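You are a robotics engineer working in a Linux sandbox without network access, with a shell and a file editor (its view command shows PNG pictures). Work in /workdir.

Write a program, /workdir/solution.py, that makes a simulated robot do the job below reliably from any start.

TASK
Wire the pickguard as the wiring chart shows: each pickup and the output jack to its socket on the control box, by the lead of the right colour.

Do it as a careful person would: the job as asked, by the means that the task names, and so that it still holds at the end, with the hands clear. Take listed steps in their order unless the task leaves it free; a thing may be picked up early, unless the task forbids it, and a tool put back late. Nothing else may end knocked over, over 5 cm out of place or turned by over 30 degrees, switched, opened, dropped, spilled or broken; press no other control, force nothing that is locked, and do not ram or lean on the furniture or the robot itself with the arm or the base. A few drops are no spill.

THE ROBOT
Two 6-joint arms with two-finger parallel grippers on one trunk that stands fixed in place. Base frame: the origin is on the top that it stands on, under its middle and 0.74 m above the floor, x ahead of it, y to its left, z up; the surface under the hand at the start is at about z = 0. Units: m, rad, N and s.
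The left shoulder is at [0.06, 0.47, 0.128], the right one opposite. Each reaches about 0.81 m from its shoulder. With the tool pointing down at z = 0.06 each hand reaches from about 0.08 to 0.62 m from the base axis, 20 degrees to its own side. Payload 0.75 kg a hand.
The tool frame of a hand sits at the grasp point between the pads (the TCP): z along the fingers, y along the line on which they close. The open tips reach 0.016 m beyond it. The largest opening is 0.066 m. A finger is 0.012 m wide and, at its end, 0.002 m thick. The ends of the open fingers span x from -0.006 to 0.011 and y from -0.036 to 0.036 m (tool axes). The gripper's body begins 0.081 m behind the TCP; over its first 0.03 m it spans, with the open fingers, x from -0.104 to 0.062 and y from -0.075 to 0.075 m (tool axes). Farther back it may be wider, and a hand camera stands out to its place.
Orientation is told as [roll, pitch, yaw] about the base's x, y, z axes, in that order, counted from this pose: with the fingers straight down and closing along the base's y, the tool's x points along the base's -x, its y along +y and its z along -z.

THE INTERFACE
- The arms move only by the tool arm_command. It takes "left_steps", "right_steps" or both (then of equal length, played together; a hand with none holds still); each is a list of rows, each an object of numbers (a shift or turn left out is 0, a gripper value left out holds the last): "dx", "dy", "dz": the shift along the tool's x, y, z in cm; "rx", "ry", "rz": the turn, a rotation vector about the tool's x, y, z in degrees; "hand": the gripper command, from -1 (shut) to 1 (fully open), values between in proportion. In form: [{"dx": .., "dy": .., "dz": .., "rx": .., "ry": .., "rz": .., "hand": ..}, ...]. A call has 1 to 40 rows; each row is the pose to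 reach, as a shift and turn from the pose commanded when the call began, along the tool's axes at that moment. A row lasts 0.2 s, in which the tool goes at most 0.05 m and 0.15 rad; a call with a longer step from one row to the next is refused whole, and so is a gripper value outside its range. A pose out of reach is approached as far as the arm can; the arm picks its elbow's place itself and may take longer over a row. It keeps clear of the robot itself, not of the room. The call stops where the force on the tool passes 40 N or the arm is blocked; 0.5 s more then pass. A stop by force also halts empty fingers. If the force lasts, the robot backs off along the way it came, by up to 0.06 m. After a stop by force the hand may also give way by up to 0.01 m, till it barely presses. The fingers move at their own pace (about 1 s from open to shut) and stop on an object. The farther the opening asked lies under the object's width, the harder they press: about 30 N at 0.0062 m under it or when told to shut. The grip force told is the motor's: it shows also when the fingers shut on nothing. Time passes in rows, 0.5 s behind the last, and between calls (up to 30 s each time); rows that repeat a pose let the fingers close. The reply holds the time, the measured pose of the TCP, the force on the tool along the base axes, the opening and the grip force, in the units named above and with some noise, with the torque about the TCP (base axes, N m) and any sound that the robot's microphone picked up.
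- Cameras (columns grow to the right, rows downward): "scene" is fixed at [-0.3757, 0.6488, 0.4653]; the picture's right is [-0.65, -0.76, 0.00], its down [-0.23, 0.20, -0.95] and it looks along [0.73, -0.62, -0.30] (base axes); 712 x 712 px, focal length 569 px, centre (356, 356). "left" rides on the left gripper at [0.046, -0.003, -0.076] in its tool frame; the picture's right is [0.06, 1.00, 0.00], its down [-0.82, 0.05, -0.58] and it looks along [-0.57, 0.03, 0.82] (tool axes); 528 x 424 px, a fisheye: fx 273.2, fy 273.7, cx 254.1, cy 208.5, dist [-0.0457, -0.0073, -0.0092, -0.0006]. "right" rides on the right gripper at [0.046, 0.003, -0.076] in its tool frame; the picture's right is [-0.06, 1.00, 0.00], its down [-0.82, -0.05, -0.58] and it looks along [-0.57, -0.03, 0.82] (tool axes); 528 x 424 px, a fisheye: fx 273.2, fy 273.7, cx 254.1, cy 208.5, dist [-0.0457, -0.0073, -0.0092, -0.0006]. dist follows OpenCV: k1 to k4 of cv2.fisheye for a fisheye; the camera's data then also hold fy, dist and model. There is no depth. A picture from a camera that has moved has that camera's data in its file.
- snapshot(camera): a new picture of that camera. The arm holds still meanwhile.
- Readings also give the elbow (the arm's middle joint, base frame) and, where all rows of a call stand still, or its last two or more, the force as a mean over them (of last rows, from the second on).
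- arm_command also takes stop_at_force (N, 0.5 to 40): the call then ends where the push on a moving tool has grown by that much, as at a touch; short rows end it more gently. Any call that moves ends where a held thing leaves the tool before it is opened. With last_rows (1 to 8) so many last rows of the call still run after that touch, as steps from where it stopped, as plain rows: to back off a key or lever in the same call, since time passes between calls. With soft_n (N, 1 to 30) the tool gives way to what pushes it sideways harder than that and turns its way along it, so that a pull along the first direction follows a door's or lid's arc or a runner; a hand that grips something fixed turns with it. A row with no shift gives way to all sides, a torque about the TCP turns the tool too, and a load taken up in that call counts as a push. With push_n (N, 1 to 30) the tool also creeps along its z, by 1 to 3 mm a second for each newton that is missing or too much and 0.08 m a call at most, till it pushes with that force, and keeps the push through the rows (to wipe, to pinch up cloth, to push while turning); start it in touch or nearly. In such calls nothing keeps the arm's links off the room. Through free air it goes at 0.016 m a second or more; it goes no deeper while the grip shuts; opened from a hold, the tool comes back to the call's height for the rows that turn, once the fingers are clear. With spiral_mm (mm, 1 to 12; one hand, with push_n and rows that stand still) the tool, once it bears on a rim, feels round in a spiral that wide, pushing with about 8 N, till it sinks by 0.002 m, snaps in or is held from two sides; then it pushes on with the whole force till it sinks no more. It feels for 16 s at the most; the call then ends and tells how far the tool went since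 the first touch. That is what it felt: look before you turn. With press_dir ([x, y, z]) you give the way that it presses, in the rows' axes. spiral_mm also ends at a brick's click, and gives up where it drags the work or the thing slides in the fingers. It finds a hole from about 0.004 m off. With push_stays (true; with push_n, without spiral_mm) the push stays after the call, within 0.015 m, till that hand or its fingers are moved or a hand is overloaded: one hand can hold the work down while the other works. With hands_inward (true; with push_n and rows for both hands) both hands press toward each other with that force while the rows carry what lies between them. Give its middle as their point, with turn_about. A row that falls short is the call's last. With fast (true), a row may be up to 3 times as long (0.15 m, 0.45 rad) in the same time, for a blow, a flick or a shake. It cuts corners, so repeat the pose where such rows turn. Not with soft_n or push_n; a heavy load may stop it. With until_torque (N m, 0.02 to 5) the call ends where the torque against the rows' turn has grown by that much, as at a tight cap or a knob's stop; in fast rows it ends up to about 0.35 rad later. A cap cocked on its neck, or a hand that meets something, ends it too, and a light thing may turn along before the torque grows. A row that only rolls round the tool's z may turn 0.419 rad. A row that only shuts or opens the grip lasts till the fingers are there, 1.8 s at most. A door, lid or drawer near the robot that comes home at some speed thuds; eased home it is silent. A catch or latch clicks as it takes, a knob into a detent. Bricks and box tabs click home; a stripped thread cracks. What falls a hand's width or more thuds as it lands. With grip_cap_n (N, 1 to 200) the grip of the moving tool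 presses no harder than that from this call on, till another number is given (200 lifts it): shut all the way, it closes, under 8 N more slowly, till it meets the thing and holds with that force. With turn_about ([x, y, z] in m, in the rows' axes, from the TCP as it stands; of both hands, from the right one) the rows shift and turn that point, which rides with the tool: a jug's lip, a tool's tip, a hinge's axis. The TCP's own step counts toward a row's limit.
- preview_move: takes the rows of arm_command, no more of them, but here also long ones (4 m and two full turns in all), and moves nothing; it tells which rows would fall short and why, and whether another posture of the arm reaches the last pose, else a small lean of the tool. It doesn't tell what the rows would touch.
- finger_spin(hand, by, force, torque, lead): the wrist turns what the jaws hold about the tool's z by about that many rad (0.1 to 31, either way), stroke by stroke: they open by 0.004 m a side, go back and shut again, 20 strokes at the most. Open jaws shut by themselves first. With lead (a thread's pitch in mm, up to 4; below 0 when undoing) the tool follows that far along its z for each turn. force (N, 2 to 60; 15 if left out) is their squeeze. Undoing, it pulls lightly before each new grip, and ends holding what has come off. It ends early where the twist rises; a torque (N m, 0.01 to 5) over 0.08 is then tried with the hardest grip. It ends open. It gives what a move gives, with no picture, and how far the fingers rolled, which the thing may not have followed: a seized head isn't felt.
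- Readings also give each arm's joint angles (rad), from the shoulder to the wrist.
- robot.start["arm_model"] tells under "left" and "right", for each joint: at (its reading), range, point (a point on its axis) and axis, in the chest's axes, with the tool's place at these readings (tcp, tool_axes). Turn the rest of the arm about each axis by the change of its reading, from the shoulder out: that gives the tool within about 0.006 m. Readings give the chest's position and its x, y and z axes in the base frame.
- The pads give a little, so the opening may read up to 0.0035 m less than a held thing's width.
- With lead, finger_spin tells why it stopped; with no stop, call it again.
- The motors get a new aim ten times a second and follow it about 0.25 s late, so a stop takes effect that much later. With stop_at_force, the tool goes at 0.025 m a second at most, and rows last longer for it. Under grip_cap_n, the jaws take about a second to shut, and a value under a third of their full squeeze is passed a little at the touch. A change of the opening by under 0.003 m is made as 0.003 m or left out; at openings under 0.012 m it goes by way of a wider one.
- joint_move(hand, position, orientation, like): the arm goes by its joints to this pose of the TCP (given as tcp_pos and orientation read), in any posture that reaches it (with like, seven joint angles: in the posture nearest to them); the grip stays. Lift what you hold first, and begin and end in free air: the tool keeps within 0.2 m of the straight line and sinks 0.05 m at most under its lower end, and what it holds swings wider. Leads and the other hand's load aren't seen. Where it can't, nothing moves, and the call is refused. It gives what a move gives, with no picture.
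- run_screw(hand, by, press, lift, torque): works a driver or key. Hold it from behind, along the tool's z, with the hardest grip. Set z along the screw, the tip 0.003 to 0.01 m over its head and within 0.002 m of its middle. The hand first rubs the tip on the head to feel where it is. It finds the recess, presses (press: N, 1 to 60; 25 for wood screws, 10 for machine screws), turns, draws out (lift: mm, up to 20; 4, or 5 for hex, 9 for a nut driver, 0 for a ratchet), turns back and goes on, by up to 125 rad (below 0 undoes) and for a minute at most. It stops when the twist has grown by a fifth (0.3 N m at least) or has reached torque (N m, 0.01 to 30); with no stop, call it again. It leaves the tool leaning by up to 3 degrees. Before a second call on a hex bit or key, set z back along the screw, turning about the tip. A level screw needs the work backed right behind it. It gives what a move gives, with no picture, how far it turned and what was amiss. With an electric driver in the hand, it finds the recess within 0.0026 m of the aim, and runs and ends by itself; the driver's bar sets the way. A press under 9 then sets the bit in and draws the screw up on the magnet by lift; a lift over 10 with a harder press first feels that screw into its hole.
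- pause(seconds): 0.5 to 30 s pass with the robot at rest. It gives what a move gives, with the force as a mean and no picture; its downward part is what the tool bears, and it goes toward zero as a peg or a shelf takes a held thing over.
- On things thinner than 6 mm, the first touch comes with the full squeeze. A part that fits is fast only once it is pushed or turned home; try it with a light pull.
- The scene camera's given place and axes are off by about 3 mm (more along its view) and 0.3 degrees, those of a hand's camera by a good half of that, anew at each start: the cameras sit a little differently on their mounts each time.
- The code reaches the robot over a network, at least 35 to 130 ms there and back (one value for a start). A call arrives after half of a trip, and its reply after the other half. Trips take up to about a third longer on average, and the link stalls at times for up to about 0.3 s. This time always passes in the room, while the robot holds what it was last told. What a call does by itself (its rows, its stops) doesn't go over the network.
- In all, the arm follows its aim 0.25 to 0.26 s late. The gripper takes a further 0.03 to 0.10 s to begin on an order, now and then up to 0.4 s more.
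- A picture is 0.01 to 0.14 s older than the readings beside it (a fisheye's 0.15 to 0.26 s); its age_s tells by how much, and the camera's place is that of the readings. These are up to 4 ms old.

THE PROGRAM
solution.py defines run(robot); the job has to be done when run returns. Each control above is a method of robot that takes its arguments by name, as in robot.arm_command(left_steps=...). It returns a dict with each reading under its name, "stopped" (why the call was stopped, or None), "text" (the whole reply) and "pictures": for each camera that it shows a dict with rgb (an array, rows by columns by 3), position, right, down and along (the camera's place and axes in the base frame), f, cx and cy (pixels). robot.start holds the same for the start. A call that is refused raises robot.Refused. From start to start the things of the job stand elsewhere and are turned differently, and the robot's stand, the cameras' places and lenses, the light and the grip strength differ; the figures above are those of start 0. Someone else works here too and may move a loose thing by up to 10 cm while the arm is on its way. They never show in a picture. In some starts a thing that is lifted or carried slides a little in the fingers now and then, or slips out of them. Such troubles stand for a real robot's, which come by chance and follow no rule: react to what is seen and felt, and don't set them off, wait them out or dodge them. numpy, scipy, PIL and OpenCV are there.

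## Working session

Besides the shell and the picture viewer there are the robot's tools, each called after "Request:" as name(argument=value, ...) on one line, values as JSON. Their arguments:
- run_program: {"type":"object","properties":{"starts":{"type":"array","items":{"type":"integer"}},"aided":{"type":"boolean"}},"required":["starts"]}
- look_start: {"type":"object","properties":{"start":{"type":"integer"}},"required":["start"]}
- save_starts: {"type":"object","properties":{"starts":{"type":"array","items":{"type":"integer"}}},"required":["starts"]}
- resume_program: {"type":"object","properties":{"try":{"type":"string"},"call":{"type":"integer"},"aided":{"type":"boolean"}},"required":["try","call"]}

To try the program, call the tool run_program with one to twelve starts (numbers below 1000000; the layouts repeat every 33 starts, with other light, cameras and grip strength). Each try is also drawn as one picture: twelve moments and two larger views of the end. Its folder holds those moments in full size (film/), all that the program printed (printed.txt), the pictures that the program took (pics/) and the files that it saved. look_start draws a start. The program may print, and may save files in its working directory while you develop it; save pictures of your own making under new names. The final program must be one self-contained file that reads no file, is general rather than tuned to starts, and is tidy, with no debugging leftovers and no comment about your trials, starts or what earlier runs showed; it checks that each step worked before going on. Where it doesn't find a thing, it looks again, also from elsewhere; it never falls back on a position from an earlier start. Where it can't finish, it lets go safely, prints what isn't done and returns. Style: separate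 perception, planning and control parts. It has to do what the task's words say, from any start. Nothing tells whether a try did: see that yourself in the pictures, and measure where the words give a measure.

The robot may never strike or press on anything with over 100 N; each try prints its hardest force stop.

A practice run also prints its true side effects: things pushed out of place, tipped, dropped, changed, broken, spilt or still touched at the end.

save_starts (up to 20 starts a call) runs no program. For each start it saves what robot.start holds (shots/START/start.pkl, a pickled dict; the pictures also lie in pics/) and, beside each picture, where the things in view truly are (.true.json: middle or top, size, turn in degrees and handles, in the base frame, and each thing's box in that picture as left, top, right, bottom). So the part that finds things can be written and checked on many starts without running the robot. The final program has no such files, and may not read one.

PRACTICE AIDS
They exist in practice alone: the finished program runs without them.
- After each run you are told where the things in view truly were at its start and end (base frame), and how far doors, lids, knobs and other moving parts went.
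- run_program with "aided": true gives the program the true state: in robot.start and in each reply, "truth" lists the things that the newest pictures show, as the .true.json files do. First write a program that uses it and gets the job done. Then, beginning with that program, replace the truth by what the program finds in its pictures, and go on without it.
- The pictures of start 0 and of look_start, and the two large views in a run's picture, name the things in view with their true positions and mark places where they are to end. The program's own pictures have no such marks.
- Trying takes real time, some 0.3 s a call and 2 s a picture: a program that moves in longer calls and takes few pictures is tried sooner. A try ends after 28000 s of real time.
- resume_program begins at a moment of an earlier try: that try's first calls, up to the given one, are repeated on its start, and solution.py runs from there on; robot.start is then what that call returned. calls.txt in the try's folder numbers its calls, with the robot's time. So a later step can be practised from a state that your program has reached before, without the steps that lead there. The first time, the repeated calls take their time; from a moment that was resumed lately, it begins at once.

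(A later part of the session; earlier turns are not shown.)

View /workdir/runs/031_start115/film.png

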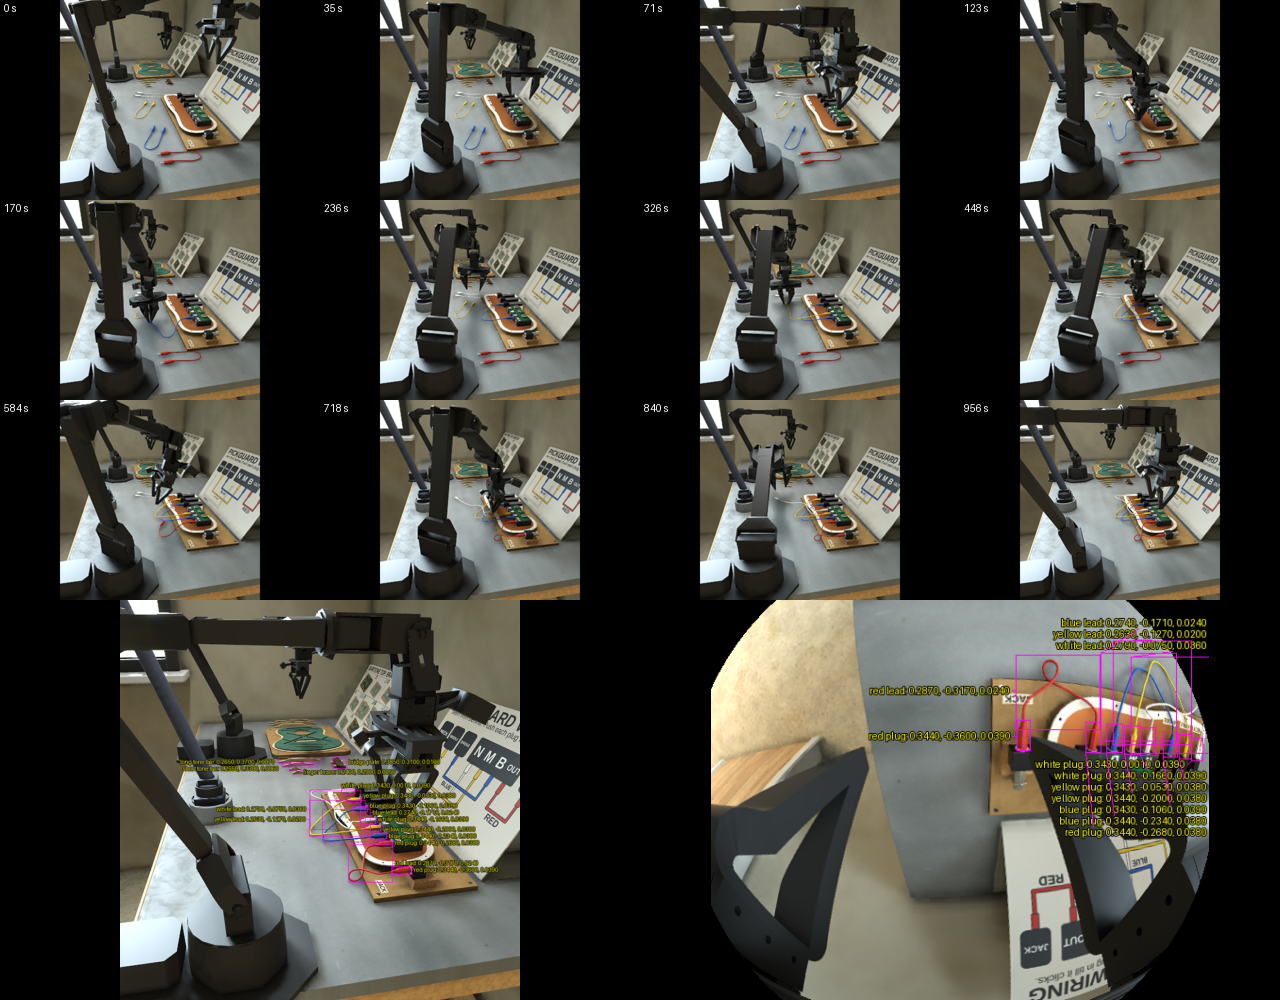

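Request:
run_program(starts=[122,123,124,125,126,127,128,129,130,131,132,133])

```text
start 122: the program ran to its end; ended at 834 s after 918 calls; force stops 0; side effects: none; picture: runs/032_start122/film.png
truly, at the start (base frame, m): white lead middle [0.491, 0.097, 0.002]; white plug middle [0.388, 0.094, 0.005], turned 78.0 degrees; white plug middle [0.397, 0.135, 0.005], turned 78.0 degrees; yellow lead middle [0.297, -0.02, 0.002]; yellow plug middle [0.246, 0.055, 0.005], turned 27.0 degrees; yellow plug middle [0.284, 0.074, 0.005], turned 27.0 degrees; blue lead middle [0.281, -0.27, 0.003]; blue plug middle [0.217, -0.222, 0.005], turned 39.0 degrees; blue plug middle [0.25, -0.196, 0.005], turned 39.0 degrees; red lead middle [0.265, -0.324, 0.002]; red plug middle [0.201, -0.365, 0.005], turned 106.0 degrees; red plug middle [0.189, -0.324, 0.005], turned 106.0 degrees; long tone bar middle [0.315, 0.37, 0.007], turned 0.0 degrees; bridge plate middle [0.435, 0.31, 0.01], turned 0.0 degrees; short tone bar middle [0.305, 0.33, 0.006], turned 0.0 degrees; plate rest middle [0.435, 0.31, 0.004], turned -90.0 degrees
truly, at the end (base frame, m): white lead middle [0.391, -0.094, 0.042]; white plug middle [0.393, 0.0, 0.038], turned 90.0 degrees; white plug middle [0.393, -0.166, 0.039], turned -90.0 degrees; yellow lead middle [0.313, -0.125, 0.021]; yellow plug middle [0.393, -0.053, 0.038], turned -90.0 degrees; yellow plug middle [0.393, -0.2, 0.039], turned -90.0 degrees; blue lead middle [0.323, -0.171, 0.024]; blue plug middle [0.394, -0.106, 0.039], turned -90.0 degrees; blue plug middle [0.393, -0.234, 0.038], turned -90.0 degrees; red lead middle [0.326, -0.306, 0.028]; red plug middle [0.393, -0.268, 0.039], turned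 -90.0 degrees; red plug middle [0.393, -0.36, 0.039], turned -90.0 degrees; long tone bar middle [0.315, 0.37, 0.007], turned 0.0 degrees; short tone bar middle [0.305, 0.33, 0.006], turned 0.0 degrees; finger brace middle [0.29, 0.29, 0.005], turned 0.0 degrees; finger brace middle [0.295, 0.255, 0.005], turned -2.0 degrees
All four leads are plugged in as the chart shows.

start 123: the program ran to its end; ended at 866 s after 998 calls; force stops 0; side effects: none; picture: runs/032_start123/film.png
truly, at the start (base frame, m): white lead middle [0.469, 0.235, 0.002]; white plug middle [0.374, 0.194, 0.005], turned 101.0 degrees; white plug middle [0.366, 0.235, 0.005], turned 101.0 degrees; yellow lead middle [0.148, -0.152, 0.002]; yellow plug middle [0.168, -0.061, 0.005], turned -26.0 degrees; yellow plug middle [0.206, -0.079, 0.005], turned -26.0 degrees; blue lead middle [0.261, -0.256, 0.002]; blue plug middle [0.219, -0.187, 0.005], turned 17.0 degrees; blue plug middle [0.259, -0.175, 0.005], turned 17.0 degrees; red lead middle [0.274, -0.386, 0.002]; red plug middle [0.208, -0.424, 0.005], turned 103.0 degrees; red plug middle [0.198, -0.383, 0.005], turned 103.0 degrees; long tone bar middle [0.315, 0.37, 0.007], turned 0.0 degrees; bridge plate middle [0.435, 0.31, 0.01], turned 0.0 degrees; plate rest middle [0.435, 0.31, 0.004], turned -90.0 degrees; short tone bar middle [0.305, 0.33, 0.006], turned 0.0 degrees
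truly, at the end (base frame, m): white lead middle [0.376, -0.097, 0.044]; white plug middle [0.393, 0.0, 0.038], turned 89.0 degrees; white plug middle [0.394, -0.166, 0.039], turned -90.0 degrees; yellow lead middle [0.312, -0.127, 0.02]; yellow plug middle [0.393, -0.053, 0.038], turned -90.0 degrees; yellow plug middle [0.394, -0.2, 0.039], turned -90.0 degrees; blue lead middle [0.324, -0.172, 0.024]; blue plug middle [0.394, -0.106, 0.039], turned -90.0 degrees; blue plug middle [0.394, -0.234, 0.038], turned -90.0 degrees; red lead middle [0.327, -0.306, 0.024]; red plug middle [0.394, -0.268, 0.039], turned -90.0 degrees; red plug middle [0.394, -0.36, 0.038], turned -89.0 degrees; long tone bar middle [0.315, 0.37, 0.007], turned 0.0 degrees; short tone bar middle [0.305, 0.33, 0.006], turned 0.0 degrees; finger brace middle [0.29, 0.29, 0.005], turned 0.0 degrees; finger brace middle [0.295, 0.255, 0.005], turned -2.0 degrees
All four leads are plugged in as the chart shows.

start 124: the program ran to its end; ended at 806 s after 923 calls; force stops 0; side effects: none; picture: runs/032_start124/film.png
truly, at the start (base frame, m): white lead middle [0.351, 0.163, 0.002]; white plug middle [0.258, 0.119, 0.005], turned 103.0 degrees; white plug middle [0.248, 0.16, 0.005], turned 103.0 degrees; yellow lead middle [0.169, -0.141, 0.002]; yellow plug middle [0.189, -0.051, 0.005], turned -25.0 degrees; yellow plug middle [0.226, -0.069, 0.005], turned -25.0 degrees; blue lead middle [0.264, -0.39, 0.003]; blue plug middle [0.251, -0.309, 0.005], turned -7.0 degrees; blue plug middle [0.292, -0.316, 0.005], turned -2.0 degrees; red lead middle [0.249, -0.402, 0.004]; red plug middle [0.173, -0.389, 0.005], turned 65.0 degrees; red plug middle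 [0.197, -0.346, 0.005], turned 57.0 degrees; long tone bar middle [0.315, 0.37, 0.007], turned 0.0 degrees; bridge plate middle [0.435, 0.31, 0.01], turned 0.0 degrees; plate rest middle [0.435, 0.31, 0.004], turned -90.0 degrees; short tone bar middle [0.305, 0.33, 0.006], turned 0.0 degrees
truly, at the end (base frame, m): white lead middle [0.334, -0.092, 0.036]; white plug middle [0.393, 0.0, 0.039], turned 91.0 degrees; white plug middle [0.393, -0.166, 0.039], turned -89.0 degrees; yellow lead middle [0.313, -0.127, 0.02]; yellow plug middle [0.393, -0.053, 0.039], turned -90.0 degrees; yellow plug middle [0.394, -0.2, 0.039], turned -90.0 degrees; blue lead middle [0.329, -0.18, 0.02]; blue plug middle [0.393, -0.106, 0.038], turned -90.0 degrees; blue plug middle [0.394, -0.234, 0.039], turned -90.0 degrees; red lead middle [0.342, -0.285, 0.03]; red plug middle [0.394, -0.268, 0.039], turned -90.0 degrees; red plug middle [0.394, -0.36, 0.039], turned -90.0 degrees; short tone bar middle [0.305, 0.33, 0.006], turned 0.0 degrees; finger brace middle [0.29, 0.29, 0.005], turned 0.0 degrees; finger brace middle [0.295, 0.255, 0.005], turned -2.0 degrees; bridge plate middle [0.435, 0.31, 0.01], turned 0.0 degrees
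All four leads are plugged in as the chart shows.

start 125: the program ran to its end; ended at 1068 s after 1142 calls; force stops 0; side effects: none; picture: runs/032_start125/film.png
truly, at the start (base frame, m): white lead middle [0.376, 0.085, 0.002]; white plug middle [0.273, 0.092, 0.005], turned 74.0 degrees; white plug middle [0.285, 0.133, 0.005], turned 74.0 degrees; yellow lead middle [0.229, -0.173, 0.002]; yellow plug middle [0.179, -0.093, 0.005], turned -2.0 degrees; yellow plug middle [0.221, -0.094, 0.005], turned -2.0 degrees; blue lead middle [0.218, -0.303, 0.002]; blue plug middle [0.219, -0.223, 0.005], turned -15.0 degrees; blue plug middle [0.259, -0.233, 0.005], turned -15.0 degrees; red lead middle [0.302, -0.558, 0.002]; red plug middle [0.228, -0.546, 0.005], turned 64.0 degrees; red plug middle [0.246, -0.508, 0.005], turned 64.0 degrees; long tone bar middle [0.315, 0.32, 0.007], turned 0.0 degrees; bracing leaflet middle [0.633, 0.545, 0.133], turned -90.0 degrees; bridge plate middle [0.435, 0.26, 0.01], turned 0.0 degrees; short tone bar middle [0.305, 0.28, 0.006], turned 0.0 degrees
truly, at the end (base frame, m): white lead middle [0.321, -0.139, 0.031]; white plug middle [0.393, -0.05, 0.038], turned 90.0 degrees; white plug middle [0.394, -0.216, 0.039], turned -90.0 degrees; yellow lead middle [0.317, -0.189, 0.02]; yellow plug middle [0.394, -0.103, 0.038], turned -90.0 degrees; yellow plug middle [0.394, -0.25, 0.038], turned -90.0 degrees; blue lead middle [0.324, -0.221, 0.022]; blue plug middle [0.394, -0.156, 0.038], turned -90.0 degrees; blue plug middle [0.394, -0.284, 0.038], turned -90.0 degrees; red lead middle [0.325, -0.36, 0.045]; red plug middle [0.394, -0.41, 0.038], turned -20.0 degrees; red plug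 middle [0.394, -0.318, 0.038], turned 90.0 degrees; long tone bar middle [0.315, 0.32, 0.007], turned 0.0 degrees; short tone bar middle [0.305, 0.28, 0.006], turned 0.0 degrees; finger brace middle [0.29, 0.24, 0.005], turned 0.0 degrees; finger brace middle [0.295, 0.205, 0.005], turned -2.0 degrees
All four leads are plugged in as the chart shows.

start 126: the program ran to its end; ended at 745 s after 844 calls; force stops 0; side effects: none; picture: runs/032_start126/film.png
truly, at the start (base frame, m): white lead middle [0.363, 0.142, 0.002]; white plug middle [0.262, 0.165, 0.005], turned 65.0 degrees; white plug middle [0.28, 0.203, 0.005], turned 65.0 degrees; yellow lead middle [0.189, -0.079, 0.002]; yellow plug middle [0.161, 0.009, 0.005], turned 4.0 degrees; yellow plug middle [0.203, 0.013, 0.005], turned 4.0 degrees; blue lead middle [0.284, -0.312, 0.002]; blue plug middle [0.252, -0.238, 0.005], turned 9.0 degrees; blue plug middle [0.294, -0.232, 0.005], turned 9.0 degrees; red lead middle [0.323, -0.478, 0.002]; red plug middle [0.249, -0.495, 0.005], turned 86.0 degrees; red plug middle [0.252, -0.453, 0.005], turned 86.0 degrees; long tone bar middle [0.315, 0.37, 0.007], turned 0.0 degrees; bridge plate middle [0.435, 0.31, 0.01], turned 0.0 degrees; plate rest middle [0.435, 0.31, 0.004], turned -90.0 degrees; short tone bar middle [0.305, 0.33, 0.006], turned 0.0 degrees
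truly, at the end (base frame, m): white lead middle [0.322, -0.083, 0.036]; white plug middle [0.393, 0.0, 0.038], turned 90.0 degrees; white plug middle [0.393, -0.166, 0.039], turned -90.0 degrees; yellow lead middle [0.313, -0.127, 0.019]; yellow plug middle [0.394, -0.053, 0.039], turned -90.0 degrees; yellow plug middle [0.394, -0.2, 0.039], turned -90.0 degrees; blue lead middle [0.325, -0.172, 0.021]; blue plug middle [0.393, -0.106, 0.038], turned -90.0 degrees; blue plug middle [0.393, -0.234, 0.038], turned -90.0 degrees; red lead middle [0.334, -0.316, 0.03]; red plug middle [0.393, -0.36, 0.038], turned -91.0 degrees; red plug middle [0.393, -0.268, 0.038], turned -90.0 degrees; long tone bar middle [0.315, 0.37, 0.007], turned 0.0 degrees; short tone bar middle [0.305, 0.33, 0.006], turned 0.0 degrees; finger brace middle [0.29, 0.29, 0.005], turned 0.0 degrees; finger brace middle [0.295, 0.255, 0.005], turned -2.0 degrees
All four leads are plugged in as the chart shows.

start 127: the program ran to its end; ended at 799 s after 885 calls; force stops 0; side effects: none; picture: runs/032_start127/film.png
truly, at the start (base frame, m): white lead middle [0.31, 0.108, 0.002]; white plug middle [0.208, 0.123, 0.005], turned 70.0 degrees; white plug middle [0.222, 0.162, 0.005], turned 70.0 degrees; yellow lead middle [0.148, -0.119, 0.002]; yellow plug middle [0.164, -0.027, 0.005], turned -24.0 degrees; yellow plug middle [0.203, -0.044, 0.005], turned -24.0 degrees; blue lead middle [0.228, -0.256, 0.002]; blue plug middle [0.187, -0.186, 0.005], turned 16.0 degrees; blue plug middle [0.227, -0.175, 0.005], turned 16.0 degrees; red lead middle [0.378, -0.415, 0.002]; red plug middle [0.325, -0.462, 0.005], turned 126.0 degrees; red plug middle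 [0.3, -0.428, 0.005], turned 126.0 degrees; finger brace middle [0.295, 0.255, 0.005], turned -2.0 degrees; finger brace middle [0.29, 0.29, 0.005], turned 0.0 degrees; wiring chart middle [0.634, -0.16, 0.133], turned -90.0 degrees; short tone bar middle [0.305, 0.33, 0.006], turned 0.0 degrees
truly, at the end (base frame, m): white lead middle [0.315, -0.088, 0.03]; white plug middle [0.393, 0.0, 0.039], turned 90.0 degrees; white plug middle [0.394, -0.166, 0.039], turned -90.0 degrees; yellow lead middle [0.313, -0.128, 0.02]; yellow plug middle [0.393, -0.053, 0.039], turned -90.0 degrees; yellow plug middle [0.394, -0.2, 0.039], turned -90.0 degrees; blue lead middle [0.324, -0.171, 0.022]; blue plug middle [0.394, -0.106, 0.038], turned -90.0 degrees; blue plug middle [0.393, -0.234, 0.038], turned -90.0 degrees; red lead middle [0.325, -0.306, 0.03]; red plug middle [0.394, -0.268, 0.038], turned -90.0 degrees; red plug middle [0.394, -0.36, 0.039], turned -90.0 degrees; long tone bar middle [0.315, 0.37, 0.007], turned 0.0 degrees; short tone bar middle [0.305, 0.33, 0.006], turned 0.0 degrees; finger brace middle [0.29, 0.29, 0.005], turned 0.0 degrees; finger brace middle [0.295, 0.255, 0.005], turned -2.0 degrees
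All four leads are plugged in as the chart shows.

start 128: the program ran to its end; ended at 753 s after 902 calls; force stops 0; side effects: none; picture: runs/032_start128/film.png
truly, at the start (base frame, m): white lead middle [0.271, 0.054, 0.002]; white plug middle [0.186, -0.008, 0.005], turned 107.0 degrees; white plug middle [0.174, 0.032, 0.005], turned 107.0 degrees; yellow lead middle [0.266, -0.174, 0.002]; yellow plug middle [0.258, -0.084, 0.005], turned -3.0 degrees; yellow plug middle [0.3, -0.086, 0.005], turned -3.0 degrees; blue lead middle [0.277, -0.31, 0.002]; blue plug middle [0.242, -0.237, 0.005], turned 11.0 degrees; blue plug middle [0.284, -0.23, 0.005], turned 10.0 degrees; red lead middle [0.29, -0.497, 0.002]; red plug middle [0.22, -0.47, 0.005], turned 53.0 degrees; red plug middle [0.245, -0.436, 0.005], turned 53.0 degrees; long tone bar middle [0.315, 0.37, 0.007], turned 0.0 degrees; bridge plate middle [0.435, 0.31, 0.01], turned 0.0 degrees; plate rest middle [0.435, 0.31, 0.004], turned -90.0 degrees; short tone bar middle [0.305, 0.33, 0.006], turned 0.0 degrees
truly, at the end (base frame, m): white lead middle [0.303, -0.087, 0.02]; white plug middle [0.393, 0.0, 0.038], turned -90.0 degrees; white plug middle [0.394, -0.166, 0.038], turned -90.0 degrees; yellow lead middle [0.313, -0.125, 0.02]; yellow plug middle [0.393, -0.053, 0.039], turned -90.0 degrees; yellow plug middle [0.393, -0.2, 0.039], turned -90.0 degrees; blue lead middle [0.324, -0.172, 0.022]; blue plug middle [0.393, -0.106, 0.039], turned -89.0 degrees; blue plug middle [0.393, -0.234, 0.038], turned -90.0 degrees; red lead middle [0.368, -0.314, 0.025]; red plug middle [0.394, -0.36, 0.039], turned -90.0 degrees; red plug middle [0.394,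 -0.268, 0.038], turned -90.0 degrees; long tone bar middle [0.315, 0.37, 0.007], turned 0.0 degrees; short tone bar middle [0.305, 0.33, 0.006], turned 0.0 degrees; finger brace middle [0.29, 0.29, 0.005], turned 0.0 degrees; finger brace middle [0.295, 0.255, 0.005], turned -2.0 degrees
All four leads are plugged in as the chart shows.

start 129: the program ran to its end; ended at 739 s after 806 calls; force stops 0; side effects: none; picture: runs/032_start129/film.png
truly, at the start (base frame, m): white lead middle [0.343, 0.122, 0.002]; white plug middle [0.245, 0.152, 0.005], turned 61.0 degrees; white plug middle [0.265, 0.189, 0.005], turned 61.0 degrees; yellow lead middle [0.215, -0.102, 0.002]; yellow plug middle [0.19, -0.013, 0.005], turned 3.0 degrees; yellow plug middle [0.232, -0.01, 0.005], turned 3.0 degrees; blue lead middle [0.234, -0.323, 0.002]; blue plug middle [0.203, -0.249, 0.005], turned 8.0 degrees; blue plug middle [0.245, -0.243, 0.005], turned 8.0 degrees; red lead middle [0.355, -0.463, 0.002]; red plug middle [0.279, -0.467, 0.005], turned 77.0 degrees; red plug middle [0.289, -0.426, 0.005], turned 77.0 degrees; long tone bar middle [0.315, 0.37, 0.007], turned 0.0 degrees; bridge plate middle [0.435, 0.31, 0.01], turned 0.0 degrees; plate rest middle [0.435, 0.31, 0.004], turned -90.0 degrees; short tone bar middle [0.305, 0.33, 0.006], turned 0.0 degrees
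truly, at the end (base frame, m): white lead middle [0.315, -0.085, 0.029]; white plug middle [0.393, 0.0, 0.039], turned 90.0 degrees; white plug middle [0.394, -0.166, 0.039], turned -90.0 degrees; yellow lead middle [0.313, -0.128, 0.019]; yellow plug middle [0.393, -0.053, 0.038], turned -90.0 degrees; yellow plug middle [0.394, -0.2, 0.038], turned -90.0 degrees; blue lead middle [0.325, -0.171, 0.02]; blue plug middle [0.393, -0.106, 0.038], turned -90.0 degrees; blue plug middle [0.394, -0.234, 0.038], turned -90.0 degrees; red lead middle [0.367, -0.318, 0.025]; red plug middle [0.394, -0.36, 0.038], turned -90.0 degrees; red plug middle [0.394, -0.268, 0.039], turned -90.0 degrees; long tone bar middle [0.315, 0.37, 0.007], turned 0.0 degrees; short tone bar middle [0.305, 0.33, 0.006], turned 0.0 degrees; finger brace middle [0.29, 0.29, 0.005], turned 0.0 degrees; finger brace middle [0.295, 0.255, 0.005], turned -2.0 degrees
All four leads are plugged in as the chart shows.

start 130: the program ran to its end; ended at 747 s after 843 calls; force stops 0; side effects: none; picture: runs/032_start130/film.png
truly, at the start (base frame, m): white lead middle [0.289, 0.187, 0.002]; white plug middle [0.2, 0.135, 0.005], turned 108.0 degrees; white plug middle [0.187, 0.175, 0.005], turned 108.0 degrees; yellow lead middle [0.269, -0.032, 0.002]; yellow plug middle [0.203, 0.034, 0.005], turned 32.0 degrees; yellow plug middle [0.238, 0.056, 0.005], turned 32.0 degrees; blue lead middle [0.233, -0.323, 0.002]; blue plug middle [0.227, -0.242, 0.005], turned -11.0 degrees; blue plug middle [0.269, -0.25, 0.005], turned -11.0 degrees; red lead middle [0.254, -0.359, 0.004]; red plug middle [0.18, -0.371, 0.005], turned 82.0 degrees; red plug middle [0.185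, -0.328, 0.005], turned 82.0 degrees; finger brace middle [0.295, 0.255, 0.005], turned -2.0 degrees; finger brace middle [0.29, 0.29, 0.005], turned 0.0 degrees; short tone bar middle [0.305, 0.33, 0.006], turned 0.0 degrees; wiring chart middle [0.634, -0.16, 0.133], turned -90.0 degrees
truly, at the end (base frame, m): white lead middle [0.343, -0.06, 0.033]; white plug middle [0.394, -0.166, 0.039], turned -90.0 degrees; white plug middle [0.393, 0.0, 0.039], turned -90.0 degrees; yellow lead middle [0.312, -0.127, 0.02]; yellow plug middle [0.394, -0.053, 0.039], turned -90.0 degrees; yellow plug middle [0.394, -0.2, 0.039], turned -90.0 degrees; blue lead middle [0.324, -0.171, 0.023]; blue plug middle [0.394, -0.106, 0.039], turned -90.0 degrees; blue plug middle [0.394, -0.234, 0.038], turned -90.0 degrees; red lead middle [0.368, -0.316, 0.025]; red plug middle [0.394, -0.36, 0.038], turned -90.0 degrees; red plug middle [0.394, -0.268, 0.039], turned -90.0 degrees; long tone bar middle [0.315, 0.37, 0.007], turned 0.0 degrees; short tone bar middle [0.305, 0.33, 0.006], turned 0.0 degrees; finger brace middle [0.29, 0.29, 0.005], turned 0.0 degrees; finger brace middle [0.295, 0.255, 0.005], turned -2.0 degrees
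All four leads are plugged in as the chart shows.

start 131: the program ran to its end; ended at 840 s after 919 calls; force stops 0; side effects: none; picture: runs/032_start131/film.png
truly, at the start (base frame, m): white lead middle [0.432, 0.194, 0.002]; white plug middle [0.35, 0.131, 0.005], turned 116.0 degrees; white plug middle [0.332, 0.169, 0.005], turned 116.0 degrees; yellow lead middle [0.215, -0.126, 0.002]; yellow plug middle [0.159, -0.051, 0.005], turned 23.0 degrees; yellow plug middle [0.198, -0.035, 0.005], turned 23.0 degrees; blue lead middle [0.299, -0.305, 0.002]; blue plug middle [0.255, -0.24, 0.005], turned 24.0 degrees; blue plug middle [0.293, -0.224, 0.005], turned 24.0 degrees; red lead middle [0.232, -0.35, 0.002]; red plug middle [0.158, -0.367, 0.005], turned 86.0 degrees; red plug middle [0.161, -0.325, 0.005], turned 86.0 degrees; long tone bar middle [0.315, 0.37, 0.007], turned 0.0 degrees; bridge plate middle [0.435, 0.31, 0.01], turned 0.0 degrees; plate rest middle [0.435, 0.31, 0.004], turned -90.0 degrees; short tone bar middle [0.305, 0.33, 0.006], turned 0.0 degrees
truly, at the end (base frame, m): white lead middle [0.332, -0.091, 0.036]; white plug middle [0.393, 0.0, 0.038], turned 89.0 degrees; white plug middle [0.394, -0.166, 0.039], turned -90.0 degrees; yellow lead middle [0.313, -0.127, 0.02]; yellow plug middle [0.394, -0.053, 0.038], turned -90.0 degrees; yellow plug middle [0.394, -0.2, 0.039], turned -90.0 degrees; blue lead middle [0.325, -0.171, 0.021]; blue plug middle [0.394, -0.106, 0.038], turned -90.0 degrees; blue plug middle [0.394, -0.234, 0.039], turned -90.0 degrees; red lead middle [0.367, -0.318, 0.026]; red plug middle [0.394, -0.36, 0.039], turned -90.0 degrees; red plug middle [0.394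, -0.268, 0.038], turned -90.0 degrees; long tone bar middle [0.315, 0.37, 0.007], turned 0.0 degrees; short tone bar middle [0.305, 0.33, 0.006], turned 0.0 degrees; finger brace middle [0.29, 0.29, 0.005], turned 0.0 degrees; finger brace middle [0.295, 0.255, 0.005], turned -2.0 degrees
All four leads are plugged in as the chart shows.

start 132: the program ran to its end; ended at 640 s after 756 calls; force stops 0; side effects: none; picture: runs/032_start132/film.png
truly, at the start (base frame, m): white lead middle [0.28, 0.086, 0.002]; white plug middle [0.191, 0.035, 0.005], turned 108.0 degrees; white plug middle [0.178, 0.075, 0.005], turned 107.0 degrees; yellow lead middle [0.288, -0.111, 0.002]; yellow plug middle [0.226, -0.045, 0.005], turned 33.0 degrees; yellow plug middle [0.261, -0.022, 0.005], turned 33.0 degrees; blue lead middle [0.227, -0.23, 0.002]; blue plug middle [0.245, -0.151, 0.005], turned -27.0 degrees; blue plug middle [0.282, -0.17, 0.005], turned -27.0 degrees; red lead middle [0.277, -0.479, 0.002]; red plug middle [0.203, -0.461, 0.005], turned 60.0 degrees; red plug middle [0.224, -0.425, 0.005], turned 60.0 degrees; finger brace middle [0.295, 0.255, 0.005], turned -2.0 degrees; finger brace middle [0.29, 0.29, 0.005], turned 0.0 degrees; short tone bar middle [0.305, 0.33, 0.006], turned 0.0 degrees; wiring chart middle [0.634, -0.16, 0.133], turned -90.0 degrees
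truly, at the end (base frame, m): white lead middle [0.325, -0.096, 0.031]; white plug middle [0.393, 0.0, 0.039], turned 90.0 degrees; white plug middle [0.393, -0.166, 0.039], turned -89.0 degrees; yellow lead middle [0.322, -0.129, 0.031]; yellow plug middle [0.393, -0.053, 0.039], turned -90.0 degrees; yellow plug middle [0.393, -0.2, 0.039], turned -90.0 degrees; blue lead middle [0.326, -0.175, 0.021]; blue plug middle [0.394, -0.106, 0.039], turned -90.0 degrees; blue plug middle [0.393, -0.234, 0.038], turned -90.0 degrees; red lead middle [0.367, -0.316, 0.025]; red plug middle [0.393, -0.36, 0.038], turned -90.0 degrees; red plug middle [0.393, -0.268, 0.038], turned -90.0 degrees; long tone bar middle [0.315, 0.37, 0.007], turned 0.0 degrees; short tone bar middle [0.305, 0.33, 0.006], turned 0.0 degrees; finger brace middle [0.29, 0.29, 0.005], turned 0.0 degrees; finger brace middle [0.295, 0.255, 0.005], turned -2.0 degrees
All four leads are plugged in as the chart shows.

start 133: the program ran to its end; ended at 723 s after 841 calls; force stops 0; side effects: none; picture: runs/032_start133/film.png
truly, at the start (base frame, m): white lead middle [0.48, 0.235, 0.002]; white plug middle [0.391, 0.183, 0.005], turned 108.0 degrees; white plug middle [0.378, 0.223, 0.005], turned 108.0 degrees; yellow lead middle [0.29, -0.136, 0.002]; yellow plug middle [0.232, -0.063, 0.005], turned 25.0 degrees; yellow plug middle [0.27, -0.045, 0.005], turned 25.0 degrees; blue lead middle [0.295, -0.368, 0.002]; blue plug middle [0.248, -0.303, 0.005], turned 21.0 degrees; blue plug middle [0.288, -0.288, 0.005], turned 21.0 degrees; red lead middle [0.294, -0.449, 0.002]; red plug middle [0.237, -0.499, 0.005], turned 115.0 degrees; red plug middle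 [0.219, -0.461, 0.005], turned 115.0 degrees; long tone bar middle [0.315, 0.37, 0.007], turned 0.0 degrees; bridge plate middle [0.435, 0.31, 0.01], turned 0.0 degrees; plate rest middle [0.435, 0.31, 0.004], turned -90.0 degrees; short tone bar middle [0.305, 0.33, 0.006], turned 0.0 degrees
truly, at the end (base frame, m): white lead middle [0.387, -0.097, 0.038]; white plug middle [0.393, 0.0, 0.038], turned 89.0 degrees; white plug middle [0.393, -0.166, 0.039], turned -90.0 degrees; yellow lead middle [0.322, -0.13, 0.03]; yellow plug middle [0.393, -0.053, 0.038], turned -90.0 degrees; yellow plug middle [0.393, -0.2, 0.039], turned -90.0 degrees; blue lead middle [0.326, -0.176, 0.021]; blue plug middle [0.393, -0.106, 0.038], turned -90.0 degrees; blue plug middle [0.393, -0.234, 0.039], turned -90.0 degrees; red lead middle [0.324, -0.313, 0.027]; red plug middle [0.393, -0.268, 0.038], turned -90.0 degrees; red plug middle [0.393, -0.36, 0.039], turned -90.0 degrees; long tone bar middle [0.315, 0.37, 0.007], turned 0.0 degrees; short tone bar middle [0.305, 0.33, 0.006], turned 0.0 degrees; finger brace middle [0.29, 0.29, 0.005], turned 0.0 degrees; finger brace middle [0.295, 0.255, 0.005], turned -2.0 degrees
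All four leads are plugged in as the chart shows.
```

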